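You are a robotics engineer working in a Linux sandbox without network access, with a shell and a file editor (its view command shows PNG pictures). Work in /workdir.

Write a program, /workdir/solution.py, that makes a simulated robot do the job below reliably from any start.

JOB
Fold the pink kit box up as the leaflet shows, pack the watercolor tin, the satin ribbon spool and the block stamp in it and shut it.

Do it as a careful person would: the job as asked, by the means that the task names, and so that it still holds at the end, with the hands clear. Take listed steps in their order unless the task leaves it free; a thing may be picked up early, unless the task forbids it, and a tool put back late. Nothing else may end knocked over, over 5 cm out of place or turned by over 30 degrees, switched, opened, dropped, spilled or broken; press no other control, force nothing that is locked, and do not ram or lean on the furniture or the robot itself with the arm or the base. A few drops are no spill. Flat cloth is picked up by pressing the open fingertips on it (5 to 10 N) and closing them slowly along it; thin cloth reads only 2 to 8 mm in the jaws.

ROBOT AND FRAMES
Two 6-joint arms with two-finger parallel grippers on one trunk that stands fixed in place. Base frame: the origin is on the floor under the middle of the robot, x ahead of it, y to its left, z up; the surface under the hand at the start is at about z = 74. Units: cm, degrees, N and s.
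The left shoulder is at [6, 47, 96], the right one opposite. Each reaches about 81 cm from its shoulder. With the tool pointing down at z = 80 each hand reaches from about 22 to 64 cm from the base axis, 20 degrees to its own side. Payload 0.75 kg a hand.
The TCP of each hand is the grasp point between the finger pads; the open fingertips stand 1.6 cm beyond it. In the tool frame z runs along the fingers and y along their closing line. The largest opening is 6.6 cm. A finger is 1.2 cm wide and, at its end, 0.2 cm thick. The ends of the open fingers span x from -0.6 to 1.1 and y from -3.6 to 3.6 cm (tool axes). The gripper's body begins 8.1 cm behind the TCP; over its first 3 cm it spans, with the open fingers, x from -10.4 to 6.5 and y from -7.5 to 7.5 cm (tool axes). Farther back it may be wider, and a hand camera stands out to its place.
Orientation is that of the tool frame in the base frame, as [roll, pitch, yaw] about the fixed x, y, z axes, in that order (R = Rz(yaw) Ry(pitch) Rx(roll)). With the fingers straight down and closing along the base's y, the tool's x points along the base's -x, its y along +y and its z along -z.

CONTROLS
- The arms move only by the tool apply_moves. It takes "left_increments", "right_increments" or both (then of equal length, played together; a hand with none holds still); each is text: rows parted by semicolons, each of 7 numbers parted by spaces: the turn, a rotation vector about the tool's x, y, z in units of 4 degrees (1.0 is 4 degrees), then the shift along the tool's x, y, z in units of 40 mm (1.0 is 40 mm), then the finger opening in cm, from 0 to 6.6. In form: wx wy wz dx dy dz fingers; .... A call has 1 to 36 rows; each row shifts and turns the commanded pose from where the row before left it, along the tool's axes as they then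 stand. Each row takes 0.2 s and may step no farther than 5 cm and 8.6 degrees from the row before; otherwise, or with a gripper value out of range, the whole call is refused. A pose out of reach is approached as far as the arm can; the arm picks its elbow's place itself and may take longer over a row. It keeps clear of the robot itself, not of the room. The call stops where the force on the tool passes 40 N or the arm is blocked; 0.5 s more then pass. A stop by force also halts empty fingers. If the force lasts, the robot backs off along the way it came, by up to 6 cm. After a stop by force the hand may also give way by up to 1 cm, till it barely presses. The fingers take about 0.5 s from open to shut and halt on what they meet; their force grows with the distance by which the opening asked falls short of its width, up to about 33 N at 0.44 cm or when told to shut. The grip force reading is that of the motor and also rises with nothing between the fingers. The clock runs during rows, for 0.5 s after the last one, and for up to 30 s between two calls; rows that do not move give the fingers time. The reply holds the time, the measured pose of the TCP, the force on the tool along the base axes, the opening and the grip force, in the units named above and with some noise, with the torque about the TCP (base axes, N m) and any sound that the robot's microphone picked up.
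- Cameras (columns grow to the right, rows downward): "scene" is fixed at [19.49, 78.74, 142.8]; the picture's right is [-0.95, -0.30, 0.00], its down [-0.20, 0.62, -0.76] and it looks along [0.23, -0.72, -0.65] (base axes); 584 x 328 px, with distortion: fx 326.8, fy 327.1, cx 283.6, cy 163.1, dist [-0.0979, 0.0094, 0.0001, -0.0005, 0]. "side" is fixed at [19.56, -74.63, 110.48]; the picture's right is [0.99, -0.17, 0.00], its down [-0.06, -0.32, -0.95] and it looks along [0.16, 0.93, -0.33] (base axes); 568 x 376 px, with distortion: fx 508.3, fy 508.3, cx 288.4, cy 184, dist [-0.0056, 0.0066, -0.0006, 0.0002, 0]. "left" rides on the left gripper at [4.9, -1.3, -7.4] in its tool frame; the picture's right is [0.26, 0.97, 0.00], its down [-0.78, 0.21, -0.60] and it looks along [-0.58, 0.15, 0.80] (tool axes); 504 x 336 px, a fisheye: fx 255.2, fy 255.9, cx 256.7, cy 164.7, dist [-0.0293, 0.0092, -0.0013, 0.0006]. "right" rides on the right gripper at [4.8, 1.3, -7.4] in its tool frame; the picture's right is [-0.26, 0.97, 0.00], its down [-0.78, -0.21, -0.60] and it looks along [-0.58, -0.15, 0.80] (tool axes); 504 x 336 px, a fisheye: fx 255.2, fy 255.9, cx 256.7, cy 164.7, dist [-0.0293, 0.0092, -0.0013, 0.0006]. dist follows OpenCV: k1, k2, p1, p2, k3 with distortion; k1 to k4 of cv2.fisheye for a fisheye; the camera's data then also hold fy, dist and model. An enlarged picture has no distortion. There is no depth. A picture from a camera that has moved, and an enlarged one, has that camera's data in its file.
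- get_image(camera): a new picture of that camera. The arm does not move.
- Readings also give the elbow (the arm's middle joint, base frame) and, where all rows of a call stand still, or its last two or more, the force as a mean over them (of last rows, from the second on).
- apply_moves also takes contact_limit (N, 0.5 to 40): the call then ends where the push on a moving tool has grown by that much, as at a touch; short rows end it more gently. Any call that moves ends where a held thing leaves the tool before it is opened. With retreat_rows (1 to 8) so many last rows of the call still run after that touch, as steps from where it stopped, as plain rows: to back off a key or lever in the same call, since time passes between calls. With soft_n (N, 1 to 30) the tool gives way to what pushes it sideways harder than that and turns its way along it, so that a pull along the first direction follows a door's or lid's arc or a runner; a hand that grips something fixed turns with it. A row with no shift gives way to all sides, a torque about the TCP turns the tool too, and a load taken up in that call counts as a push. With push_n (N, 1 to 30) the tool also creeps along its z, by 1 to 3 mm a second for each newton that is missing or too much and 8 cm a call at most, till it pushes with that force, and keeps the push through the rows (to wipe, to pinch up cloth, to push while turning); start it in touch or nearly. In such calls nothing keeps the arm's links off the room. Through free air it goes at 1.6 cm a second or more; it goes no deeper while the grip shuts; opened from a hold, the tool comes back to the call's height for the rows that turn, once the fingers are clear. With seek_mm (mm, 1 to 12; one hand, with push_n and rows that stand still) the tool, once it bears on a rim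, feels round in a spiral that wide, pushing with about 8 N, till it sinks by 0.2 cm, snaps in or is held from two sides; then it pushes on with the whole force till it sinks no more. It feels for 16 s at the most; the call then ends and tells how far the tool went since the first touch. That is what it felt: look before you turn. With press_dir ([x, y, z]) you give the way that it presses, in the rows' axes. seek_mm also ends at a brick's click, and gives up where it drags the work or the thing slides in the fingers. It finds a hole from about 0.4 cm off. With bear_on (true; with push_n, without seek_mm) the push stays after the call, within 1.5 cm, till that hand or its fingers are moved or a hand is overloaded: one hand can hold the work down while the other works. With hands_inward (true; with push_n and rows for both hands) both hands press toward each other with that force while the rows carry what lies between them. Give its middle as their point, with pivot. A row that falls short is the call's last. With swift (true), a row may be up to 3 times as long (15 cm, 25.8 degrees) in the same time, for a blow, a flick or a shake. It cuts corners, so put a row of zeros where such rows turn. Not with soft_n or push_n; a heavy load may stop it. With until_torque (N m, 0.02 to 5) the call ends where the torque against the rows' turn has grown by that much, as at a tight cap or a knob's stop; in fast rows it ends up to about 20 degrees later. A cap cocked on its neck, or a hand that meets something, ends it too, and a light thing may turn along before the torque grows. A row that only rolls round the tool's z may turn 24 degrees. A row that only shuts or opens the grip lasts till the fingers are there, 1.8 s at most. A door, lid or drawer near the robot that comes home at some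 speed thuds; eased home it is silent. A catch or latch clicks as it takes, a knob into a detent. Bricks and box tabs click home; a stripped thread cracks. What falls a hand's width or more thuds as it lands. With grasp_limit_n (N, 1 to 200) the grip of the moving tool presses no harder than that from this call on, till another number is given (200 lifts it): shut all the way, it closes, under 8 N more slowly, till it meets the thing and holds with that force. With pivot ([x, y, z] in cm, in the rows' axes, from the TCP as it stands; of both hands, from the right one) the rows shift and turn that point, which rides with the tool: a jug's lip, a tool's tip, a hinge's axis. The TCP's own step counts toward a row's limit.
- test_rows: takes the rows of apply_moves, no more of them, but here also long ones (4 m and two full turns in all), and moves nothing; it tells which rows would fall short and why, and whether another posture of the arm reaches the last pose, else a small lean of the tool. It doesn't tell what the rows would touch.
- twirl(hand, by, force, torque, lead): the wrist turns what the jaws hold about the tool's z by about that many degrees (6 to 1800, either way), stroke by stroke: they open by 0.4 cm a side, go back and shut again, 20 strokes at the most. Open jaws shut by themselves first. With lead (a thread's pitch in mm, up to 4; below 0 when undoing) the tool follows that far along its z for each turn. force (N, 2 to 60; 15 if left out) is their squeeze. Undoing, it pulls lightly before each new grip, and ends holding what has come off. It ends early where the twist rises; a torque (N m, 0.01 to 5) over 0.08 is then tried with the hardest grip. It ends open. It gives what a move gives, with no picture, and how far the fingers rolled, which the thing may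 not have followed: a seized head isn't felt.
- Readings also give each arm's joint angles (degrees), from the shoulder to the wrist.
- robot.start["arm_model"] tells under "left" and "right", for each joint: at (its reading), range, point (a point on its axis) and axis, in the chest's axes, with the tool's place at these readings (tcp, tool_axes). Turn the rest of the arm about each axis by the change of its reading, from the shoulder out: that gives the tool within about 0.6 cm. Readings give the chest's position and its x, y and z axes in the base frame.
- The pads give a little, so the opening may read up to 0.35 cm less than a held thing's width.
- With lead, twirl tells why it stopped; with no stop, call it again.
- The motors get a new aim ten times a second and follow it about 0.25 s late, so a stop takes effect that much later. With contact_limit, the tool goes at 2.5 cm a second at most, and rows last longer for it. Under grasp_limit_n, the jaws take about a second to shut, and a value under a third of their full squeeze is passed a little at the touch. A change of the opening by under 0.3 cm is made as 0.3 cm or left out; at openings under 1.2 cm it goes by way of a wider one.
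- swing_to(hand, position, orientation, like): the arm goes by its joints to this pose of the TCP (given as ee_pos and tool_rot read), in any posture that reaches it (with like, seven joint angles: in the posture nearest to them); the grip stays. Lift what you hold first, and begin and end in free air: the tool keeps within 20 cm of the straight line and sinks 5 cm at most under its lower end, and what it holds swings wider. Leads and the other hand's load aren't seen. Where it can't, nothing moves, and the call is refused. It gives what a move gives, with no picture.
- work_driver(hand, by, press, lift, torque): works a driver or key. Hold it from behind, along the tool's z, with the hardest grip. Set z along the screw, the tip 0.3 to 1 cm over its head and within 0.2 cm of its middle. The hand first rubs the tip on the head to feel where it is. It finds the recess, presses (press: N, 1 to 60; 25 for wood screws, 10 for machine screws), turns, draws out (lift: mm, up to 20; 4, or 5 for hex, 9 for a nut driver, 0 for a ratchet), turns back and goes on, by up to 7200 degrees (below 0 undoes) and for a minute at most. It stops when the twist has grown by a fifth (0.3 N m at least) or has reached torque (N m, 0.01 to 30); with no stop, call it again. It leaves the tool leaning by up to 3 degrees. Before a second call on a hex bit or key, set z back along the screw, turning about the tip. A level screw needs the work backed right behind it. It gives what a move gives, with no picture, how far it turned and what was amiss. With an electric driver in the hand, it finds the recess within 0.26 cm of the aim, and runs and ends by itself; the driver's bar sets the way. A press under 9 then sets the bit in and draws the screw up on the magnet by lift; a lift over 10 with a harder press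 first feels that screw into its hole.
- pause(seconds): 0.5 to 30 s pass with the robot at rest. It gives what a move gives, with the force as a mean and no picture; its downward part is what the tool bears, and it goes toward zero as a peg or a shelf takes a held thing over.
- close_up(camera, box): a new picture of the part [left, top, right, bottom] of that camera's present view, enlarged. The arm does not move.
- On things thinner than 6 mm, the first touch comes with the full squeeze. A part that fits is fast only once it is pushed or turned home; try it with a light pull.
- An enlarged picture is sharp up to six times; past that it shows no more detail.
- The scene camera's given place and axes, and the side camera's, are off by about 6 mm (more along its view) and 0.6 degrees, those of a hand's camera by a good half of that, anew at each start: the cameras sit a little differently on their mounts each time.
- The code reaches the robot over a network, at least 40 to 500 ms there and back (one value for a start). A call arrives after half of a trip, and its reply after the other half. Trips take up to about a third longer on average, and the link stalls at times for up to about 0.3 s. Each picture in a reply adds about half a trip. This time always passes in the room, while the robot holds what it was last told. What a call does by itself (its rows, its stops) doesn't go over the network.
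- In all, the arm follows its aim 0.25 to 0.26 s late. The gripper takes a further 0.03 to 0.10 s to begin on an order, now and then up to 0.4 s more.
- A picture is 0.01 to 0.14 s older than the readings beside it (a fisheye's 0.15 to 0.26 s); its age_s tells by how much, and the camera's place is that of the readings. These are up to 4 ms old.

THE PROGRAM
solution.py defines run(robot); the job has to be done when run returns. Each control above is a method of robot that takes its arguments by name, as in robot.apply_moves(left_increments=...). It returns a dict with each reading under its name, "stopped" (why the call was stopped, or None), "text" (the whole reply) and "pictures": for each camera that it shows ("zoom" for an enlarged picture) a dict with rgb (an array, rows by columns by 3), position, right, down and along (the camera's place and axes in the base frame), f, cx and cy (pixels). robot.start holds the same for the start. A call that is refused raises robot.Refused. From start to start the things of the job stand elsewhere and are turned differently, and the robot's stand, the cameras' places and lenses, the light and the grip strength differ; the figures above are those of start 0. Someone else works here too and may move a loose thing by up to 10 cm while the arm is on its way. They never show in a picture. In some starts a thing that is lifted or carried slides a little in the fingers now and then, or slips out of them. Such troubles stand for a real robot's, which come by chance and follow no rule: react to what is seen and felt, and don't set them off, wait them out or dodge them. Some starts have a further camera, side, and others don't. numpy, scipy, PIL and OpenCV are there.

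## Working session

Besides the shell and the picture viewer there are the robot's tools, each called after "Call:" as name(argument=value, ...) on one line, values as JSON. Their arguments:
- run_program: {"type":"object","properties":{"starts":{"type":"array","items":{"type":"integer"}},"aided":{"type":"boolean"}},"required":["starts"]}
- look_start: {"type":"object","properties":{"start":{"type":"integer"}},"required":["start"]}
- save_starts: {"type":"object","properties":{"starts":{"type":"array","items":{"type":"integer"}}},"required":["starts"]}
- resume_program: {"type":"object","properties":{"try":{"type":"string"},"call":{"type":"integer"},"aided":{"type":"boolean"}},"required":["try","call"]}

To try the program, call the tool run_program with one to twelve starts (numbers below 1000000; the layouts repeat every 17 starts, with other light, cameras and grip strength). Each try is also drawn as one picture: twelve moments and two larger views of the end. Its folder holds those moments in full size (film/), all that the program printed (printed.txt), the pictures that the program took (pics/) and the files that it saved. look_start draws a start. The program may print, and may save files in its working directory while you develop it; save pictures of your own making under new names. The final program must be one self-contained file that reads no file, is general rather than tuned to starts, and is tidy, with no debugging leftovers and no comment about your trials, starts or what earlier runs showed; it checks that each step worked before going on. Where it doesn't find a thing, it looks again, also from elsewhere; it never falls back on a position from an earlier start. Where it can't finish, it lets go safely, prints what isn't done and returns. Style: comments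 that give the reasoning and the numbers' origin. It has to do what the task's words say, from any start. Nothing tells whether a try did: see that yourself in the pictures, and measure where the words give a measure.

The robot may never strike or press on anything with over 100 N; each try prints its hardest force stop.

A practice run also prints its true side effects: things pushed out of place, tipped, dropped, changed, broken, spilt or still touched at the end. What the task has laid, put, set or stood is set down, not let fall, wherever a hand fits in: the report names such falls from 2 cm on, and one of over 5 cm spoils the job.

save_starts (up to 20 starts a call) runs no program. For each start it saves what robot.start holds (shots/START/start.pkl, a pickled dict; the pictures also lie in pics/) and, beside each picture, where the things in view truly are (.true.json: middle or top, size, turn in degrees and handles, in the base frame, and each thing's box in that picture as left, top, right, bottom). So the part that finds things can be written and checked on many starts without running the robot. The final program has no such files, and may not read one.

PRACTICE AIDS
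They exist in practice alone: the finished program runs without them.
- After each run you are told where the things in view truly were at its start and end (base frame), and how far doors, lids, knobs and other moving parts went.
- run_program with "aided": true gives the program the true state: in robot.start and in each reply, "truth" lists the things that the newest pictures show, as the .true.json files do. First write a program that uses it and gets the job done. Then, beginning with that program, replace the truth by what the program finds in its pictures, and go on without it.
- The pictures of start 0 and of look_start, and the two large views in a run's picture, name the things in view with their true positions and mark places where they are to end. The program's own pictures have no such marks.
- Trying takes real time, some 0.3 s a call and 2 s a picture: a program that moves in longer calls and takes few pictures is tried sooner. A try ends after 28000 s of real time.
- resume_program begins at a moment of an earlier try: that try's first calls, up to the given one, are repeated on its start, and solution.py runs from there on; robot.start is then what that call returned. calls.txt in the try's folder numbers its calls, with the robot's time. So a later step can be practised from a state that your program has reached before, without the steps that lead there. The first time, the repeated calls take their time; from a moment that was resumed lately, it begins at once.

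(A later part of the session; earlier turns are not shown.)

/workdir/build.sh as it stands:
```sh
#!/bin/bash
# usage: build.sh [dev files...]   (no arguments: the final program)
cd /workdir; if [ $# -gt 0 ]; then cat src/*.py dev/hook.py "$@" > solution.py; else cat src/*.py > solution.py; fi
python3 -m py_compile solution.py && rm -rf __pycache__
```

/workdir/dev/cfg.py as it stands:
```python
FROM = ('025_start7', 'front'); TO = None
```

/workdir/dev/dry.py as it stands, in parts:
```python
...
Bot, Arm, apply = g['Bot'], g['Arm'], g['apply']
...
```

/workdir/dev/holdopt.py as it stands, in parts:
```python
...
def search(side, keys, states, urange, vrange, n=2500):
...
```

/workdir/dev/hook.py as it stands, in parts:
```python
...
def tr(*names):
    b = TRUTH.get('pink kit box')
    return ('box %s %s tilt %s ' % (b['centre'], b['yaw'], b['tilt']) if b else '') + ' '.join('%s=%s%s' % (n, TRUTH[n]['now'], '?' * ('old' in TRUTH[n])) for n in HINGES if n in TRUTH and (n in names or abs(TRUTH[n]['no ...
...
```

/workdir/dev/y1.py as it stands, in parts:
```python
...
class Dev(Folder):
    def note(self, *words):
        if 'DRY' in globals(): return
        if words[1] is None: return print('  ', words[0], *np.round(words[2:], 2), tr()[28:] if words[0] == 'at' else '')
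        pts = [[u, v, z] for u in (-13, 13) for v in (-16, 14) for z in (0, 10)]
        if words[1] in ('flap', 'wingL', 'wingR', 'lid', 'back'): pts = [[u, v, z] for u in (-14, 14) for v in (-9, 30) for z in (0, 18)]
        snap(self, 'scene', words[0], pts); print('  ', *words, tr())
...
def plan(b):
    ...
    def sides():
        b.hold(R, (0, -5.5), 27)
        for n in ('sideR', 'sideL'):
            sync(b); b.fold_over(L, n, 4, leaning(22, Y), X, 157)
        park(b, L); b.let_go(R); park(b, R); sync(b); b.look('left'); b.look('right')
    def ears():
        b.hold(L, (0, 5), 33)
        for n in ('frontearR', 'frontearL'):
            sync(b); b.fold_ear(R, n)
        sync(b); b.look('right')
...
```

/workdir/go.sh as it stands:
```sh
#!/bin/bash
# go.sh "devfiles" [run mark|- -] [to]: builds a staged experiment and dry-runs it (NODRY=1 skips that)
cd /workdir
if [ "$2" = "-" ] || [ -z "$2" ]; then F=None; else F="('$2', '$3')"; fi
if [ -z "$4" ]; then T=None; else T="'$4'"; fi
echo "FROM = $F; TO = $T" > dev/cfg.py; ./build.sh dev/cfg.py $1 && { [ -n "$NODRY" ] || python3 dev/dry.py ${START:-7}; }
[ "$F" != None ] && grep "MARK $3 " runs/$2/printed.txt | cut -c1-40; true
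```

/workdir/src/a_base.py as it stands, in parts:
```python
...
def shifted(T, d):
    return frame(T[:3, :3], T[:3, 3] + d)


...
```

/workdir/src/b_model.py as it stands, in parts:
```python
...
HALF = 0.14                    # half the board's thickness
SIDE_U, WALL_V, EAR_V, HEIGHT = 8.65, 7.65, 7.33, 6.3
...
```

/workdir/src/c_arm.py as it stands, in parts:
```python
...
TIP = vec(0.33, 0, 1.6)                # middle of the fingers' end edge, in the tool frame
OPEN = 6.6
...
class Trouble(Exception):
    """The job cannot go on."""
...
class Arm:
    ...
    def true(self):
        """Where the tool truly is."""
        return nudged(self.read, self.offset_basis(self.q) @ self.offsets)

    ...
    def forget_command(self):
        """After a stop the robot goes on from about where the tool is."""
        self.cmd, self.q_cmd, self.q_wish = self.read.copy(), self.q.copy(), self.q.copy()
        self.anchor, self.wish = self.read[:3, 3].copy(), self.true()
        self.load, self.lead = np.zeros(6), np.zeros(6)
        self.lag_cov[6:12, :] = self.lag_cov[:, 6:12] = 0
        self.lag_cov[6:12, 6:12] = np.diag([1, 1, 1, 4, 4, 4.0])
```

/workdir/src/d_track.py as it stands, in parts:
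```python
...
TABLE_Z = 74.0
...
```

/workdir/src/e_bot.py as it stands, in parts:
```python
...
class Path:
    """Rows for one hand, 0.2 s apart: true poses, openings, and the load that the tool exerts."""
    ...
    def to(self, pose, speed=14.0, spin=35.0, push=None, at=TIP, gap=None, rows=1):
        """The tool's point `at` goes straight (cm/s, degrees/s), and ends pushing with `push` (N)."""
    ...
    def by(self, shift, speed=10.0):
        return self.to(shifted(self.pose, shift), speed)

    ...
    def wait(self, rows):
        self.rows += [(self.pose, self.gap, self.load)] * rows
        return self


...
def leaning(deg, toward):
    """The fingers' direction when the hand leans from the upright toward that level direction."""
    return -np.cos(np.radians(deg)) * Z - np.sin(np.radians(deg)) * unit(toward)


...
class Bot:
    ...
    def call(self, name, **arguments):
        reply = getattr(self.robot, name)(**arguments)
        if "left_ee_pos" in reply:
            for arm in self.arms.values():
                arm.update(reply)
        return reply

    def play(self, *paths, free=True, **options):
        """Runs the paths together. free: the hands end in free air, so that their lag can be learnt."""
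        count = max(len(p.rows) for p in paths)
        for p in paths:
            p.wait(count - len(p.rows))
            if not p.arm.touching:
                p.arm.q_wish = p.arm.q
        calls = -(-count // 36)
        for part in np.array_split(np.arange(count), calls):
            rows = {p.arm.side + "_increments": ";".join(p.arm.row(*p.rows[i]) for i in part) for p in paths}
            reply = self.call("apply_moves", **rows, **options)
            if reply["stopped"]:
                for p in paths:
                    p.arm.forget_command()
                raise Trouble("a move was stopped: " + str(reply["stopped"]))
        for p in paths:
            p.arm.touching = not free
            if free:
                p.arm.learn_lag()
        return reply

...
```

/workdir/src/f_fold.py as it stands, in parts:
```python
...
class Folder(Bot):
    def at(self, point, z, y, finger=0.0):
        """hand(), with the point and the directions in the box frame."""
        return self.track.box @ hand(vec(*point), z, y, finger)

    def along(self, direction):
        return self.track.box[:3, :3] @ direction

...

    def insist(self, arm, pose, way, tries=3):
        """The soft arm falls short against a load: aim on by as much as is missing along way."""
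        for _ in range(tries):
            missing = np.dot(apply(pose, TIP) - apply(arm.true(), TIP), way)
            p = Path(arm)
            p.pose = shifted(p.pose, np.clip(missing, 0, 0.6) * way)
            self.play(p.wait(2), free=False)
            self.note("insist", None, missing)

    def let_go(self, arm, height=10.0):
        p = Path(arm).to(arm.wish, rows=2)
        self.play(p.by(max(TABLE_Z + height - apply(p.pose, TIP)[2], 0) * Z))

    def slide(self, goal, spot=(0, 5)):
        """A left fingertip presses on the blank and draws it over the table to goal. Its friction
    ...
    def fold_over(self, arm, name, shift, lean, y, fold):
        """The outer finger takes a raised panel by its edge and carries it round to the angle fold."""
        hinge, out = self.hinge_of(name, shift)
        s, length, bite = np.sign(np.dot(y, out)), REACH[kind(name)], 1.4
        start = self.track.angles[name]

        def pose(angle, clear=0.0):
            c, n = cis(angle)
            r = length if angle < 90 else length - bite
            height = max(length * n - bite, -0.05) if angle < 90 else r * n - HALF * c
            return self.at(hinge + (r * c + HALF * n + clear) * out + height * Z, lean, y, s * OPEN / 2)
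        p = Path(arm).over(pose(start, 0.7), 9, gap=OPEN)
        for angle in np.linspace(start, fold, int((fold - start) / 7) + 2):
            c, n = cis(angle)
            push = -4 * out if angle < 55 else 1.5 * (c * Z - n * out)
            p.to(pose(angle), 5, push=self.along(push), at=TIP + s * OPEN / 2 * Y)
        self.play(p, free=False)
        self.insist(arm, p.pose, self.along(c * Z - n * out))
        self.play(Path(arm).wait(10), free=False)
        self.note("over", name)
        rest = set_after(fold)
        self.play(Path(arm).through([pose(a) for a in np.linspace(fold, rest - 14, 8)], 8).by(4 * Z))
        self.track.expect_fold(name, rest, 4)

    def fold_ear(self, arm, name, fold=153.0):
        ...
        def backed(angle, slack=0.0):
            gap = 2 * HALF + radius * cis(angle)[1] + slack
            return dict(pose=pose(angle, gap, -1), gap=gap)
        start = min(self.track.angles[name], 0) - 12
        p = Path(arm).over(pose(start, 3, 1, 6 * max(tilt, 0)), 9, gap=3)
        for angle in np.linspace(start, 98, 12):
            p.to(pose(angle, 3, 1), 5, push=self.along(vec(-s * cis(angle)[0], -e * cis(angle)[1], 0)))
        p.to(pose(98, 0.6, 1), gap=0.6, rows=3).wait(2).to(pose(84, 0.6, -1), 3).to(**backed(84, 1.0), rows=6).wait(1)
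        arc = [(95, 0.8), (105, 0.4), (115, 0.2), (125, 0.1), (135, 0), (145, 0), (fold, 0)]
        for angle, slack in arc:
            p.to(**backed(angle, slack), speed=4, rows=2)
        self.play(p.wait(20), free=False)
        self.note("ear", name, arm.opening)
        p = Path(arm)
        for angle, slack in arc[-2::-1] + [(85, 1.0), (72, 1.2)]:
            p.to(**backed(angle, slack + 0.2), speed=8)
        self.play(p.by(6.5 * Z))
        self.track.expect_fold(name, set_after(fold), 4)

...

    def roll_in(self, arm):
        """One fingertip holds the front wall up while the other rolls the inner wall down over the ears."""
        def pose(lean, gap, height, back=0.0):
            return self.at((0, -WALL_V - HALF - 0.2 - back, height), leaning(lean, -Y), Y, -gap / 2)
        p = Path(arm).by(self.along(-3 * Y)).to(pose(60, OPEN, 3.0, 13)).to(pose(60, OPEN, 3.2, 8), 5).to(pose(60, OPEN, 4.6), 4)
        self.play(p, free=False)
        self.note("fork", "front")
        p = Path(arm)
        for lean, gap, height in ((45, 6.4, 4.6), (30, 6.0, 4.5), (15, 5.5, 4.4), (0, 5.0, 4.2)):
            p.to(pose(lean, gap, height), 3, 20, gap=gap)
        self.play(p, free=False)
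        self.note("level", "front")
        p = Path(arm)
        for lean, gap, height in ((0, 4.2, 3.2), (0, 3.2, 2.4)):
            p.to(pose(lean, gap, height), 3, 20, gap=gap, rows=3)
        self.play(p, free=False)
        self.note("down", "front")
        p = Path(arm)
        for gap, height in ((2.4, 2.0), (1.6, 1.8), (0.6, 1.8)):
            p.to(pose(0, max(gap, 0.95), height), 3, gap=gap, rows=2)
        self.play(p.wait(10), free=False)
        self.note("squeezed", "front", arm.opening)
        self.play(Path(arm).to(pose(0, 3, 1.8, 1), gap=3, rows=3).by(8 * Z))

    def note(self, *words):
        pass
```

Call:
resume_program(try="025_start7", call=94, aided=true)

```text
start 7: the program crashed; ended at 260 s after 7 calls; force stops 0; side effects: kit box is still touched; kit box front is still touched; kit box inner is still touched; picture: runs/026_start7/film.png
truly, at the start (base frame, cm): pink kit box middle [41.5, 5.9, 74.1], turned 18.0 degrees; watercolor tin middle [62.1, -23.8, 74.8], turned 171.0 degrees; pink kit box inside top [41.4, 6.0, 74.3], turned 18.0 degrees; satin ribbon spool middle [41.2, -23.2, 74.8], turned 93.0 degrees; block stamp middle [38.3, -32.3, 74.8], turned -90.0 degrees; pink kit box left side middle [30.2, 2.2, 74.1], turned to -0.0 degrees (shut 90.0, open 0.0); pink kit box left back ear middle [27.1, 12.0, 74.1], turned to 0.0 degrees (shut 90.0, open 0.0); pink kit box left front ear middle [33.4, -7.5, 74.1], turned to -0.0 degrees (shut 90.0, open 0.0); pink kit box back wall middle [38.1, 16.2, 74.1], turned to -0.0 degrees (shut 90.0, open 0.0); pink kit box front wall middle [44.8, -4.4, 74.1], turned to -0.0 degrees (shut 90.0, open 0.0); pink kit box wall top middle [45.9, -7.7,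 74.1], turned to -0.0 degrees (shut 90.0, open 0.0); pink kit box left lid wing middle [24.8, 23.0, 74.1], turned to 0.0 degrees (shut 90.0, open 0.0); pink kit box inner wall middle [47.0, -11.0, 74.1], turned to -0.0 degrees (shut 90.0, open 0.0); pink kit box lid middle [34.9, 26.0, 74.1], turned to 0.0 degrees (shut 90.0, open 0.0); pink kit box right side middle [52.7, 9.5, 74.1], turned to -0.0 degrees (shut 90.0, open 0.0); pink kit box right back ear middle [49.5, 19.3, 74.1], turned to 0.0 degrees (shut 90.0, open 0.0)
truly, at the end (base frame, cm): pink kit box middle [38.6, 5.0, 74.2], turned 1.0 degrees; watercolor tin middle [62.1, -23.8, 74.8], turned 171.0 degrees; pink kit box inside top [38.6, 5.2, 74.3], turned 1.0 degrees; satin ribbon spool middle [41.2, -23.2, 74.8], turned 93.0 degrees; block stamp middle [38.3, -32.3, 74.8], turned -90.0 degrees; pink kit box front wall middle [38.7, -2.6, 77.3], turned to 90.4 degrees (shut 90.0, open 0.0); pink kit box inner wall middle [38.7, -1.9, 77.7], turned to 119.9 degrees (shut 90.0, open 0.0); pink kit box wall top middle [38.7, -2.3, 80.6], turned to 57.5 degrees (shut 90.0, open 0.0); pink kit box back wall middle [38.5, 15.8, 74.1], turned to 0.0 degrees (shut 90.0, open 0.0); pink kit box left front ear middle [32.9, -2.4, 77.4], turned to 90.0 degrees (shut 90.0, open 0.0); pink kit box right front ear middle [44.5, -2.3, 77.4], turned to 90.0 degrees (shut 90.0, open 0.0); pink kit box right back ear middle [48.0, 15.3, 77.3], turned to -14.1 degrees (shut 90.0, open 0.0); pink kit box left side middle [29.9, 4.9, 77.3], turned to 88.0 degrees (shut 90.0, open 0.0); pink kit box left back ear middle [27.9, 14.5, 77.2], turned to -38.9 degrees (shut 90.0, open 0.0); pink kit box right side middle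 [47.4, 5.1, 77.3], turned to 87.6 degrees (shut 90.0, open 0.0); pink kit box lid middle [38.4, 26.1, 74.1], turned to 0.0 degrees (shut 90.0, open 0.0)
truly, parts that move: pink kit box left side turns from 90 (shut) to 0 (open) degrees: -0 at the start, -0 to 159.1 on the way, 88 at the end; pink kit box left back ear turns from 90 (shut) to 0 (open) degrees: 0 at the start, -71.6 to 0 on the way, -38.9 at the end; pink kit box left front ear turns from 90 (shut) to 0 (open) degrees: -0 at the start, -71.7 to 152.8 on the way, 90 at the end; pink kit box back wall turns from 90 (shut) to 0 (open) degrees: -0 at the start, -0 to -0 on the way, 0 at the end; pink kit box front wall turns from 90 (shut) to 0 (open) degrees: -0 at the start, -0 to 90.4 on the way, 90.4 at the end; pink kit box wall top turns from 90 (shut) to 0 (open) degrees: -0 at the start, -0.3 to 57.5 on the way, 57.5 at the end; pink kit box left lid wing turns from 90 (shut) to 0 (open) degrees: 0 at the start, 0 to 0 on the way, 0 at the end; pink kit box inner wall turns from 90 (shut) to 0 (open) degrees: -0 at the start, -0 to 125.6 on the way, 119.9 at the end
   down front box [38.7, 5.2, 74.1] 1.0 tilt 0 sideL=87.6 frontearL=89.6 backearL=-39.0 sideR=84.9 frontearR=89.6 backearR=-14.1 front=89.8 rim=21.8 inner=119.7
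   down gap 2.68 N [ 0.24 -7.61  4.14] F [ 7.7 12.1  6.2] lt 0 sideL=87.6 frontearL=89.6 backearL=-39.0 sideR=84.9 frontearR=89.6 backearR=-14.1 front=89.8 rim=21.8 inner=119.7
MARK down call 97 t=250.1 box [38.7, 5.2, 74.1] 1.0 tilt 0 sideL=87.6 frontearL=89.6 backearL=-39.0 sideR=84.9 frontearR=89.6 backearR=-14.1 front=89.8 rim=21.8 inner=119.7
   (1.8, 2.6, 0) gap 2.05 N [ 0.24 -7.59  4.09] F [4.2 7.9 4.9] lt 0 sideL=87.6 frontearL=89.8 backearL=-39.0 sideR=86.0 frontearR=89.8 backearR=-14.1 front=90.2 rim=25.7 inner=124.8
   (1.4, 2.5, 0) gap 1.69 N [ 0.24 -7.56  3.99] F [2.9 6.3 3.7] lt 0 sideL=87.6 frontearL=90.0 backearL=-39.0 sideR=86.6 frontearR=89.9 backearR=-14.1 front=90.4 rim=32.7 inner=125.6
   (1.0, 2.4, 0) gap 1.33 N [ 0.24 -7.57  3.84] F [5.3 9.3 1.2] lt 0 sideL=87.8 frontearL=89.9 backearL=-38.9 sideR=87.0 frontearR=89.9 backearR=-14.1 front=90.4 rim=43.2 inner=124.0
Traceback (most recent call last):
  File "solution.py", line 1083, in run
    stages(b, plan(b), FROM and FROM[1], TO)
    ~~~~~~^^^^^^^^^^^^^^^^^^^^^^^^^^^^^^^^^^
  File "solution.py", line 1025, in stages
    f(); mark(b, n)
    ~^^
  File "solution.py", line 1098, in press
    b.play(Path(R).to(pose(0, max(gap, 1.0), h), 3, gap=gap, push=-f * Z, rows=3).wait(1), free=False); say((gap, h, f))
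    ~~~~~~^^^^^^^^^^^^^^^^^^^^^^^^^^^^^^^^^^^^^^^^^^^^^^^^^^^^^^^^^^^^^^^^^^^^^^^^^^^^^^^^^^^^^^^^^^^^
  File "solution.py", line 720, in play
    raise Trouble("a move was stopped: " + str(reply["stopped"]))
<run_path>.Trouble: a move was stopped: stopped in row 4 (right hand): the held thing left the tool; the commanded pose is now the measured one
```

```bash
cd /workdir && python3 - <<'EOF'
s = open('src/e_bot.py').read()
a, b = s.index('        calls = -(-count // 36)'), s.index('        for p in paths:\n            p.arm.touching')
new = '''        done = 0
        while done < count:
            part = range(done, done + -(-(count - done) // -(-(count - done) // 36)))
            rows = {p.arm.side + "_increments": ";".join(p.arm.row(*p.rows[i]) for i in part) for p in paths}
            reply = self.call("apply_moves", **rows, **options)
            done, why = part.stop, str(reply["stopped"])
            if reply["stopped"]:
                for p in paths:
                    p.arm.forget_command()
                row = re.search(r"row (\\d+)", why)
                if not (row and "left the tool" in why):    # card that gives way ends a call too
                    raise Trouble("a move was stopped: " + why)
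                done = part.start + int(row.group(1))
'''
open('src/e_bot.py','w').write(s[:a] + new + s[b:])
s = open('src/a_base.py').read()
open('src/a_base.py','w').write("import re\n\n" + s)
s = open('dev/hook.py').read()
s = s.replace("    return r\nBot.call", "    if r.get('stopped'): print('   [%d] STOP %s' % (self.ncall, r['stopped'][:90]))\n    return r\nBot.call")
open('dev/hook.py','w').write(s)
EOF
NODRY=1 ./go.sh "dev/y1.py dev/y2.py" 026_start7 down
```

```text
MARK down call 97 t=250.1 box [38.7, 5.2
```

Call:
resume_program(try="026_start7", call=97, aided=true)

```text
start 7: the program ran to its end; ended at 272 s after 12 calls; force stops 0; side effects: none; picture: runs/027_start7/film.png
truly, at the start (base frame, cm): pink kit box middle [41.5, 5.9, 74.1], turned 18.0 degrees; watercolor tin middle [62.1, -23.8, 74.8], turned 171.0 degrees; pink kit box inside top [41.4, 6.0, 74.3], turned 18.0 degrees; satin ribbon spool middle [41.2, -23.2, 74.8], turned 93.0 degrees; block stamp middle [38.3, -32.3, 74.8], turned -90.0 degrees; pink kit box left side middle [30.2, 2.2, 74.1], turned to -0.0 degrees (shut 90.0, open 0.0); pink kit box left back ear middle [27.1, 12.0, 74.1], turned to 0.0 degrees (shut 90.0, open 0.0); pink kit box left front ear middle [33.4, -7.5, 74.1], turned to -0.0 degrees (shut 90.0, open 0.0); pink kit box back wall middle [38.1, 16.2, 74.1], turned to -0.0 degrees (shut 90.0, open 0.0); pink kit box front wall middle [44.8, -4.4, 74.1], turned to -0.0 degrees (shut 90.0, open 0.0); pink kit box wall top middle [45.9, -7.7, 74.1], turned to -0.0 degrees (shut 90.0, open 0.0); pink kit box left lid wing middle [24.8, 23.0, 74.1], turned to 0.0 degrees (shut 90.0, open 0.0); pink kit box inner wall middle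 [47.0, -11.0, 74.1], turned to -0.0 degrees (shut 90.0, open 0.0); pink kit box lid middle [34.9, 26.0, 74.1], turned to 0.0 degrees (shut 90.0, open 0.0); pink kit box right side middle [52.7, 9.5, 74.1], turned to -0.0 degrees (shut 90.0, open 0.0); pink kit box right back ear middle [49.5, 19.3, 74.1], turned to 0.0 degrees (shut 90.0, open 0.0)
truly, at the end (base frame, cm): pink kit box middle [39.1, 3.6, 74.2], turned 2.0 degrees; watercolor tin middle [62.1, -23.8, 74.8], turned 171.0 degrees; pink kit box inside top [39.1, 3.8, 74.3], turned 2.0 degrees; satin ribbon spool middle [41.2, -23.2, 74.8], turned 93.0 degrees; block stamp middle [38.3, -32.3, 74.8], turned -90.0 degrees; pink kit box back wall middle [38.8, 14.4, 74.2], turned to 0.0 degrees (shut 90.0, open 0.0); pink kit box inner wall middle [39.4, -5.1, 80.9], turned to 74.0 degrees (shut 90.0, open 0.0); pink kit box wall top middle [39.5, -8.0, 79.5], turned to 33.2 degrees (shut 90.0, open 0.0); pink kit box front wall middle [39.4, -6.0, 76.6], turned to 51.8 degrees (shut 90.0, open 0.0); pink kit box right front ear middle [45.2, -3.7, 77.4], turned to 86.9 degrees (shut 90.0, open 0.0); pink kit box left front ear middle [33.7, -3.9, 77.2], turned to 88.6 degrees (shut 90.0, open 0.0); pink kit box left back ear middle [28.4, 12.9, 77.4], turned to -39.0 degrees (shut 90.0, open 0.0); pink kit box right back ear middle [48.3, 14.1, 77.3], turned to -13.6 degrees (shut 90.0, open 0.0); pink kit box left side middle [30.6, 3.4, 77.3], turned to 91.8 degrees (shut 90.0, open 0.0); pink kit box right side middle [47.9, 3.9, 77.3], turned to 87.0 degrees (shut 90.0, open 0.0); pink kit box lid middle [38.5, 24.7, 74.2], turned to -0.0 degrees (shut 90.0, open 0.0)
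truly, parts that move: pink kit box left side turns from 90 (shut) to 0 (open) degrees: -0 at the start, -0 to 91.8 on the way, 91.8 at the end; pink kit box left back ear turns from 90 (shut) to 0 (open) degrees: 0 at the start, -39 to 0 on the way, -39 at the end; pink kit box left front ear turns from 90 (shut) to 0 (open) degrees: -0 at the start, -0 to 90.1 on the way, 88.6 at the end; pink kit box back wall turns from 90 (shut) to 0 (open) degrees: -0 at the start, -0 to -0 on the way, 0 at the end; pink kit box front wall turns from 90 (shut) to 0 (open) degrees: -0 at the start, -0 to 90.4 on the way, 51.8 at the end; pink kit box wall top turns from 90 (shut) to 0 (open) degrees: -0 at the start, -0 to 59.7 on the way, 33.2 at the end; pink kit box left lid wing turns from 90 (shut) to 0 (open) degrees: 0 at the start, 0 to 0 on the way, 0 at the end; pink kit box inner wall turns from 90 (shut) to 0 (open) degrees: -0 at the start, -0 to 125.7 on the way, 74 at the end
   (1.8, 2.6, 0) gap 2.05 N [ 0.23 -7.57  4.1 ] F [4.5 7.6 5. ] lt 0 sideL=87.6 frontearL=89.8 backearL=-39.0 sideR=86.0 frontearR=89.8 backearR=-14.1 front=90.2 rim=25.7 inner=124.8
   (1.4, 2.5, 0) gap 1.69 N [ 0.24 -7.56  3.99] F [3.1 5.6 4.9] lt 0 sideL=87.6 frontearL=90.0 backearL=-39.0 sideR=86.6 frontearR=89.9 backearR=-14.1 front=90.4 rim=32.2 inner=125.7
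   (1.0, 2.4, 0) gap 1.3 N [ 0.26 -7.55  3.81] F [ 9.1 14.4  3.7] lt 0 sideL=87.8 frontearL=89.9 backearL=-38.9 sideR=87.0 frontearR=89.9 backearR=-14.1 front=90.4 rim=44.1 inner=123.9
   [101] STOP stopped in row 4 (right hand): the held thing left the tool; the commanded pose is now the
   (1.0, 2.2, 8) gap 1.04 N [-0.58 -7.69  1.65] F [-4.8 -6.1 -0.7] lt 0 sideL=88.0 frontearL=90.0 backearL=-38.9 sideR=87.6 frontearR=90.0 backearR=-14.1 front=90.4 rim=56.8 inner=120.7
   (1.0, 2.0, 14) gap 1.04 N [-0.8  -8.62  0.24] F [2.  4.7 4.9] lt 0 sideL=88.0 frontearL=90.0 backearL=-38.9 sideR=87.7 frontearR=90.0 backearR=-14.1 front=90.4 rim=57.1 inner=121.0
   [103] STOP stopped in row 2 (right hand): the held thing left the tool; the commanded pose is now the
   (1.0, 1.7, 18) gap 0.99 N [-0.59 -8.58  0.18] F [ 6.4  9.2 -0.5] lt 0 sideL=88.0 frontearL=90.0 backearL=-38.9 sideR=87.8 frontearR=90.0 backearR=-14.1 front=90.4 rim=59.1 inner=119.8
   (1.0, 1.3, 18) gap 0.96 N [-0.55 -8.54  0.11] F [-6.1 -8.  17.7] lt 0 sideL=88.0 frontearL=90.0 backearL=-38.9 sideR=87.8 frontearR=90.0 backearR=-14.1 front=90.4 rim=59.6 inner=119.5
   (0.6, 1.0, 18) gap 0.94 N [-0.54 -8.52  0.1 ] F [-10.9 -13.1  20.1] lt 0 sideL=88.0 frontearL=90.0 backearL=-38.9 sideR=87.9 frontearR=90.0 backearR=-14.1 front=90.4 rim=59.7 inner=119.4
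   squeezed front box [38.8, 4.3, 74.1] 1.0 tilt 0 sideL=88.0 frontearL=90.0 backearL=-38.9 sideR=87.9 frontearR=90.0 backearR=-14.1 front=90.4 rim=59.7 inner=119.4
   open gap 2.99 N [ 0.3  -9.05  9.43] F [ 0.6  1.7 -5.3] lt 0 sideL=91.8 frontearL=88.7 backearL=-39.0 sideR=87.5 frontearR=87.2 backearR=-13.6 front=52.1 rim=33.2 inner=74.1
   open front box [39.1, 3.6, 74.2] 2.0 tilt 0 sideL=91.8 frontearL=88.6 backearL=-39.0 sideR=87.0 frontearR=86.9 backearR=-13.6 front=51.8 rim=33.2 inner=74.0
MARK press call 109 t=270.9 box [39.1, 3.6, 74.2] 2.0 tilt 0 sideL=91.8 frontearL=88.6 backearL=-39.0 sideR=87.0 frontearR=86.9 backearR=-13.6 front=51.8 rim=33.2 inner=74.0
```

```bash
cd /workdir && python3 - <<'EOF'
s = open('src/f_fold.py').read()
s = s.replace('''            push = -4 * out if angle < 55 else 1.5 * (c * Z - n * out)''', '''            push = -4 * out if angle < 55 else np.interp(angle, (120, 155), (1.5, 5)) * (c * Z - n * out)''')
s = s.replace('''        for angle, slack in arc[-2::-1] + [(85, 1.0), (72, 1.2)]:
            p.to(**backed(angle, slack + 0.2), speed=8)''', '''        for angle, slack in [(a, 0) for a, _ in arc[-2::-1]] + [(85, 0), (72, 1.2)]:
            p.to(**backed(angle, slack), speed=8)''')
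s = s.replace("arc = [(95, 0.8), (105, 0.4), (115, 0.2), (125, 0.1), (135, 0), (145, 0), (fold, 0)]", "arc = [(95, 0.4), (105, 0.1), (115, 0), (125, 0), (135, 0), (145, 0), (fold, 0)]")
s = s.replace("def insist(self, arm, pose, way, tries=3):", "def insist(self, arm, pose, way, tries=5):")
s = s.replace('''            p = Path(arm)
            p.pose = shifted(p.pose, np.clip(missing, 0, 0.6) * way)
            self.play(p.wait(2), free=False)
            self.note("insist", None, missing)
''', '''            self.note("insist", None, missing)
            if missing < 0.1:
                break
            p = Path(arm)
            p.pose = shifted(p.pose, min(missing, 0.6) * way)
            self.play(p.wait(2), free=False)
''')
a, b = s.index('    def roll_in(self'), s.index('    def note(')
s = s[:a] + '''    def roll_in(self, arm):
        """One fingertip holds the front wall up while the other rolls the inner wall down over the ears."""
        def pose(lean, gap, height, back=0.0):
            return self.at((0, -WALL_V - HALF - 0.1 - back, height), leaning(lean, -Y), Y, -gap / 2)
        p = Path(arm).by(self.along(-3 * Y)).to(pose(60, OPEN, 3.0, 13)).to(pose(60, OPEN, 3.2, 8), 5).to(pose(60, OPEN, 4.6), 4)
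        for lean, gap, height in ((45, 6.4, 4.6), (30, 6.0, 4.5), (15, 5.5, 4.4), (0, 5.0, 4.2)):
            p.to(pose(lean, gap, height), 3, 20, gap=gap)
        self.play(p, free=False)
        for gap, height in ((4.2, 3.4), (3.2, 2.7), (2.4, 2.3), (1.6, 2.1), (1.1, 1.9), (0.7, 1.7)):
            self.play(Path(arm).to(pose(0, max(gap, 0.95), height), 3, gap=gap, rows=3), free=False)
            self.note("at", None, arm.opening, apply(arm.true(), TIP)[2] - TABLE_Z - HALF - height)
        self.note("squeezed", "front", arm.opening)
        self.play(Path(arm).to(pose(0, 3, 1.8, 1), gap=3, rows=3).by(8 * Z))

''' + s[b:]
open('src/f_fold.py','w').write(s)
s = open('dev/y1.py').read()
s = s.replace("leaning(22, Y), X, 157)", "leaning(22, Y), X, 156)").replace("tr()[28:]", "tr().split('tilt')[1]")
open('dev/y1.py','w').write(s)
EOF
NODRY=1 ./go.sh dev/y1.py
```

```text
(no output)
```

Call:
run_program(starts=[12,26], aided=true)

```text
start 12: the program crashed; ended at 144 s after 72 calls; force stops 0; side effects: kit box is still touched; picture: runs/028_start12/film.png
truly, at the start (base frame, cm): pink kit box middle [39.3, 3.6, 74.1], turned 22.0 degrees; watercolor tin middle [32.8, -27.0, 74.8], turned -84.0 degrees; pink kit box inside top [39.2, 3.8, 74.3], turned 22.0 degrees; satin ribbon spool middle [48.8, -31.2, 74.8], turned -88.0 degrees; block stamp middle [56.1, -22.3, 74.8], turned -140.0 degrees; pink kit box left side middle [28.3, -0.9, 74.1], turned to -0.0 degrees (shut 90.0, open 0.0); pink kit box left back ear middle [24.4, 8.6, 74.1], turned to 0.0 degrees (shut 90.0, open 0.0); pink kit box inner wall middle [46.0, -12.8, 74.1], turned to -0.0 degrees (shut 90.0, open 0.0); pink kit box back wall middle [35.1, 13.6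, 74.1], turned to -0.0 degrees (shut 90.0, open 0.0); pink kit box left front ear middle [32.3, -10.4, 74.1], turned to -0.0 degrees (shut 90.0, open 0.0); pink kit box wall top middle [44.7, -9.6, 74.1], turned to -0.0 degrees (shut 90.0, open 0.0); pink kit box left lid wing middle [21.3, 19.4, 74.1], turned to 0.0 degrees (shut 90.0, open 0.0); pink kit box front wall middle [43.4, -6.4, 74.1], turned to -0.0 degrees (shut 90.0, open 0.0); pink kit box lid middle [31.2, 23.1, 74.1], turned to -0.0 degrees (shut 90.0, open 0.0); pink kit box right side middle [50.2, 8.1, 74.1], turned to -0.0 degrees (shut 90.0, open 0.0); pink kit box right back ear middle [46.3, 17.6, 74.1], turned to 0.0 degrees (shut 90.0, open 0.0)
truly, at the end (base frame, cm): pink kit box middle [38.2, 5.1, 74.1], turned 1.0 degrees; watercolor tin middle [32.8, -27.0, 74.8], turned -84.0 degrees; pink kit box inside top [38.2, 5.3, 74.3], turned 1.0 degrees; satin ribbon spool middle [48.8, -31.2, 74.8], turned -88.0 degrees; block stamp middle [56.1, -22.3, 74.8], turned -140.0 degrees; pink kit box back wall middle [38.1, 15.9, 74.1], turned to 0.0 degrees (shut 90.0, open 0.0); pink kit box left side middle [29.5, 5.0, 77.3], turned to 88.7 degrees (shut 90.0, open 0.0); pink kit box left back ear middle [27.6, 14.6, 77.3], turned to -36.0 degrees (shut 90.0, open 0.0); pink kit box right back ear middle [49.9, 15.5, 74.2], turned to 0.1 degrees (shut 90.0, open 0.0); pink kit box right side middle [50.0, 5.3, 74.2], turned to 0.0 degrees (shut 90.0, open 0.0); pink kit box lid middle [37.9, 26.2, 74.1], turned to -0.0 degrees (shut 90.0, open 0.0); pink kit box inner wall middle [38.5, -12.5, 75.1], turned to 18.2 degrees (shut 90.0, open 0.0); pink kit box wall top middle [38.4, -9.2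, 74.2], turned to -0.2 degrees (shut 90.0, open 0.0); pink kit box front wall middle [38.4, -5.7, 74.2], turned to 0.0 degrees (shut 90.0, open 0.0); pink kit box left front ear middle [27.9, -4.8, 77.3], turned to -36.0 degrees (shut 90.0, open 0.0); pink kit box left lid wing middle [27.3, 26.4, 74.2], turned to 0.0 degrees (shut 90.0, open 0.0)
truly, parts that move: pink kit box left side turns from 90 (shut) to 0 (open) degrees: -0 at the start, -0 to 158.9 on the way, 88.7 at the end; pink kit box left back ear turns from 90 (shut) to 0 (open) degrees: 0 at the start, -70.4 to 0 on the way, -36 at the end; pink kit box inner wall turns from 90 (shut) to 0 (open) degrees: -0 at the start, -0 to 41.4 on the way, 18.2 at the end; pink kit box back wall turns from 90 (shut) to 0 (open) degrees: -0 at the start, -0 to -0 on the way, 0 at the end; pink kit box left front ear turns from 90 (shut) to 0 (open) degrees: -0 at the start, -70.4 to -0 on the way, -36 at the end; pink kit box wall top turns from 90 (shut) to 0 (open) degrees: -0 at the start, -0.2 to 0.5 on the way, -0.2 at the end; pink kit box left lid wing turns from 90 (shut) to 0 (open) degrees: 0 at the start, 0 to 0 on the way, 0 at the end; pink kit box front wall turns from 90 (shut) to 0 (open) degrees: -0 at the start, -0.1 to 0.1 on the way, 0 at the end
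MARK cal call 12 t=14.9 box [39.3, 3.6, 74.1] 22.0 tilt 0 
box [38.7, 5.1, 74.2] 0.0 tilt 0 
MARK drag call 17 t=25.9 box [38.7, 5.1, 74.2] 0.0 tilt 0 
   pinch sideR 5.42 box [38.3, 5.3, 74.1] 1.0 tilt 0 
False
   pinch sideL 5.9 box [38.2, 5.2, 74.1] 1.0 tilt 0 sideL=41.8
True
   pinch inner 5.67 box [38.2, 5.1, 74.2] 1.0 tilt 0 sideL=18.2 inner=41.4
True
MARK pinches call 49 t=86.0 box [38.2, 5.2, 74.2] 1.0 tilt 0 sideL=18.2? inner=18.3
   insist -1.1 
   over sideR box [38.2, 5.1, 74.1] 1.0 tilt 0 sideL=18.2 inner=18.2
   insist 0.78 
   insist 0.02 
   over sideL box [38.2, 5.1, 74.1] 1.0 tilt 0 sideL=158.9 frontearL=-70.4 backearL=-70.4 inner=18.2
MARK sides call 69 t=133.8 box [38.2, 5.1, 74.2] 1.0 tilt 0 sideL=88.7? frontearL=-36.0 backearL=-36.0 inner=18.2
Traceback (most recent call last):
  File "solution.py", line 1083, in run
    stages(b, plan(b), FROM and FROM[1], TO)
    ~~~~~~^^^^^^^^^^^^^^^^^^^^^^^^^^^^^^^^^^
  File "solution.py", line 1025, in stages
    f(); mark(b, n)
    ~^^
  File "solution.py", line 1074, in ears
    sync(b); b.fold_ear(R, n)
             ~~~~~~~~~~^^^^^^
  File "solution.py", line 901, in fold_ear
    p = Path(arm).over(pose(start, 3, 1, 6 * max(tilt, 0)), 9, gap=3)
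  File "solution.py", line 658, in over
    return self.to(raised(self.pose)).to(raised(pose), gap=gap).to(pose, 10)
           ~~~~~~~~~~~~~~~~~~~~~~~~~~~~~^^^^^^^^^^^^^^^^^^^^^^^
  File "solution.py", line 642, in to
    for s in np.arange(1, n + 1) / n:
             ~~~~~~~~~^^^^^^^^^^
numpy._core._exceptions._ArrayMemoryError: Unable to allocate 249. PiB for an array with shape (34995512887701104,) and data type int64

start 26: the program crashed; ended at 33 s after 25 calls; force stops 0; side effects: none; picture: runs/028_start26/film.png
truly, at the start (base frame, cm): pink kit box middle [38.5, 2.1, 74.1], turned -38.0 degrees; watercolor tin middle [35.9, -26.5, 74.8], turned -33.0 degrees; pink kit box inside top [38.6, 2.2, 74.3], turned -38.0 degrees; satin ribbon spool middle [51.9, -19.0, 74.8], turned -34.0 degrees; block stamp middle [49.0, -33.2, 74.8], turned 159.0 degrees; pink kit box left side middle [29.2, 9.5, 74.1], turned to -0.0 degrees (shut 90.0, open 0.0); pink kit box left front ear middle [22.9, 1.4, 74.1], turned to -0.0 degrees (shut 90.0, open 0.0); pink kit box front wall middle [31.8, -6.4, 74.1], turned to -0.0 degrees (shut 90.0, open 0.0); pink kit box right front ear middle [41.3, -13.3, 74.1], turned to -0.0 degrees (shut 90.0, open 0.0); pink kit box wall top middle [29.6, -9.1, 74.1], turned to -0.0 degrees (shut 90.0, open 0.0); pink kit box inner wall middle [27.4, -11.8, 74.1], turned to -0.0 degrees (shut 90.0, open 0.0); pink kit box left back ear middle [35.6, 17.5, 74.1], turned to 0.0 degrees (shut 90.0, open 0.0); pink kit box back wall middle [45.2, 10.6, 74.1], turned to -0.0 degrees (shut 90.0, open 0.0); pink kit box right side middle [47.7, -5.2, 74.1], turned to -0.0 degrees (shut 90.0, open 0.0); pink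 kit box right back ear middle [54.1, 2.8, 74.1], turned to 0.0 degrees (shut 90.0, open 0.0); pink kit box left lid wing middle [43.6, 25.5, 74.1], turned to 0.0 degrees (shut 90.0, open 0.0)
truly, at the end (base frame, cm): pink kit box middle [37.9, 2.7, 74.2], turned -38.0 degrees; watercolor tin middle [35.9, -26.5, 74.8], turned -33.0 degrees; pink kit box inside top [38.0, 2.9, 74.3], turned -38.0 degrees; satin ribbon spool middle [51.9, -19.0, 74.8], turned -34.0 degrees; block stamp middle [49.0, -33.2, 74.8], turned 159.0 degrees; pink kit box back wall middle [44.6, 11.2, 74.1], turned to -0.0 degrees (shut 90.0, open 0.0); pink kit box left front ear middle [22.3, 2.0, 74.2], turned to 0.0 degrees (shut 90.0, open 0.0); pink kit box right back ear middle [53.5, 3.5, 74.2], turned to 0.0 degrees (shut 90.0, open 0.0); pink kit box right side middle [47.2, -4.6, 74.2], turned to 0.0 degrees (shut 90.0, open 0.0); pink kit box inner wall middle [26.9, -11.2, 74.2], turned to 0.0 degrees (shut 90.0, open 0.0); pink kit box wall top middle [29.0, -8.5, 74.2], turned to 0.0 degrees (shut 90.0, open 0.0); pink kit box front wall middle [31.2, -5.8, 74.2], turned to 0.0 degrees (shut 90.0, open 0.0); pink kit box left back ear middle [35.0, 18.1, 74.2], turned to 0.0 degrees (shut 90.0, open 0.0); pink kit box left side middle [28.6, 10.0, 74.2], turned to 0.0 degrees (shut 90.0, open 0.0); pink kit box lid middle [51.0, 19.3, 74.1], turned to 0.0 degrees (shut 90.0, open 0.0); pink kit box right lid wing middle [59.5, 13.0, 74.2], turned to 0.0 degrees (shut 90.0, open 0.0)
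truly, parts that move: pink kit box left side turns from 90 (shut) to 0 (open) degrees: -0 at the start, -0 to -0 on the way, 0 at the end; pink kit box left front ear turns from 90 (shut) to 0 (open) degrees: -0 at the start, -0 to -0 on the way, 0 at the end; pink kit box front wall turns from 90 (shut) to 0 (open) degrees: -0 at the start, -0 to -0 on the way, 0 at the end; pink kit box right front ear turns from 90 (shut) to 0 (open) degrees: -0 at the start, -0 to -0 on the way, 0 at the end; pink kit box wall top turns from 90 (shut) to 0 (open) degrees: -0 at the start, -0 to -0 on the way, 0 at the end; pink kit box inner wall turns from 90 (shut) to 0 (open) degrees: -0 at the start, -0 to -0 on the way, 0 at the end; pink kit box left back ear turns from 90 (shut) to 0 (open) degrees: 0 at the start, 0 to 0 on the way, 0 at the end; pink kit box back wall turns from 90 (shut) to 0 (open) degrees: -0 at the start, -0 to -0 on the way, -0 at the end
MARK cal call 12 t=15.4 box [38.5, 2.1, 74.1] -38.0 tilt 0 
box [37.9, 2.7, 74.2] -38.0 tilt 0 
box [37.9, 2.7, 74.2] -38.0 tilt 0 
MARK drag call 24 t=30.7 box [37.9, 2.7, 74.2] -38.0 tilt 0 
Traceback (most recent call last):
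  File "solution.py", line 1083, in run
    stages(b, plan(b), FROM and FROM[1], TO)
    ~~~~~~^^^^^^^^^^^^^^^^^^^^^^^^^^^^^^^^^^
  File "solution.py", line 1025, in stages
    f(); mark(b, n)
    ~^^
  File "solution.py", line 1064, in pinches
    park(b, R, 20); pinch(L, 'sideR', 3, leaning(8, Y), X); pinch(L, 'sideL', 3, leaning(8, Y), X)
                    ~~~~~^^^^^^^^^^^^^^^^^^^^^^^^^^^^^^^^^
  File "solution.py", line 1062, in pinch
    print(b.pinch_up(arm, name, shift, lean, y)); b.track.expect_fold(name, 20, 4); sync(b); b.look(arm.side)
          ~~~~~~~~~~^^^^^^^^^^^^^^^^^^^^^^^^^^^
  File "solution.py", line 847, in pinch_up
    self.play(Path(arm).over(pose(0, OPEN, 2), 9, gap=OPEN).to(pose(0, OPEN, 0.6), 4).wait(1))
    ~~~~~~~~~^^^^^^^^^^^^^^^^^^^^^^^^^^^^^^^^^^^^^^^^^^^^^^^^^^^^^^^^^^^^^^^^^^^^^^^^^^^^^^^^^
  File "solution.py", line 718, in play
    rows = {p.arm.side + "_increments": ";".join(p.arm.row(*p.rows[i]) for i in part) for p in paths}
                                        ~~~~~~~~^^^^^^^^^^^^^^^^^^^^^^^^^^^^^^^^^^^^^
  File "solution.py", line 718, in <genexpr>
    rows = {p.arm.side + "_increments": ";".join(p.arm.row(*p.rows[i]) for i in part) for p in paths}
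                                                 ~~~~~~~~~^^^^^^^^^^^^
  File "solution.py", line 419, in row
    raise Trouble("the %s hand cannot reach %s" % (self.side, np.round(pose[:3, 3], 1)))
<run_path>.Trouble: the left hand cannot reach [47.6 -0.7 84.6]
```

View /workdir/runs/028_start26/film.png

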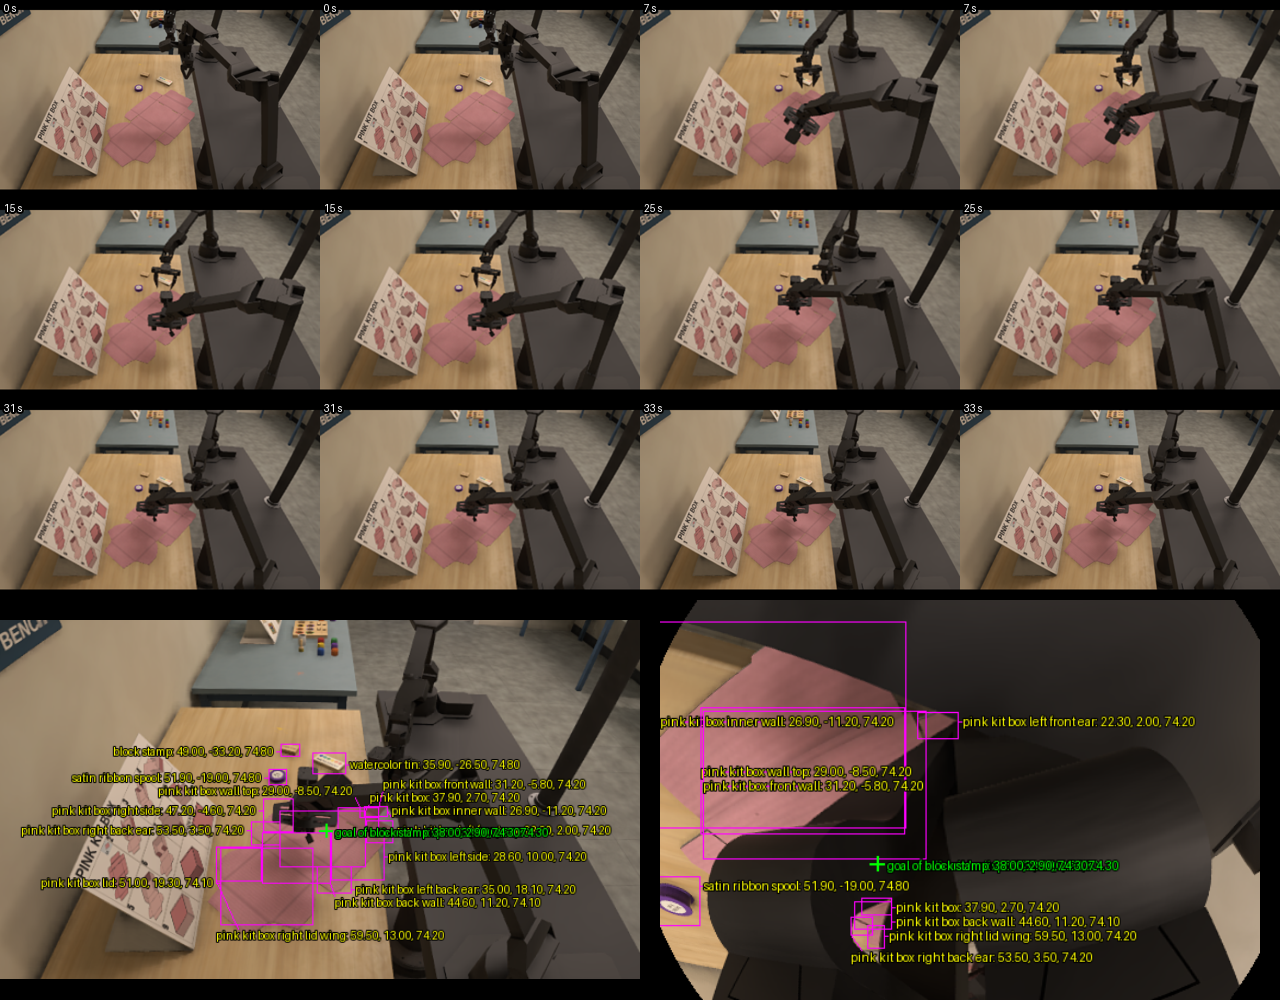

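```bash
cd /workdir && sed -n 12,25p runs/028_start26/calls.txt | tr '\n' ';'; cat > dev/y2.py <<'EOF'
_c2 = Bot.call
def _v(self, name, **kw):
    r = _c2(self, name, **kw)
    if name == 'apply_moves':
        print([l for l in r['text'].split('\n') if not l.startswith(('left_', 'right_', 'chest', 'time'))][:3])
        for a in self.arms.values(): print('   ', a.side, 'wish', apply(a.wish, TIP), 'is', apply(a.true(), TIP), a.force)
    return r
Bot.call = _v
EOF
NODRY=1 ./go.sh "dev/y1.py dev/y2.py" 028_start26 cal drag
```

```text
12 16.0 s get_image;13 19.0 s apply_moves;14 20.0 s apply_moves;15 24.6 s apply_moves;16 24.8 s close_up;17 25.1 s get_image;18 25.5 s get_image;19 28.5 s apply_moves;20 29.5 s apply_moves;21 30.7 s apply_moves;22 30.9 s close_up;23 31.2 s get_image;24 31.6 s get_image;25 32.7 s apply_moves;MARK cal call 12 t=15.4 box [38.5, 2.1, 
```

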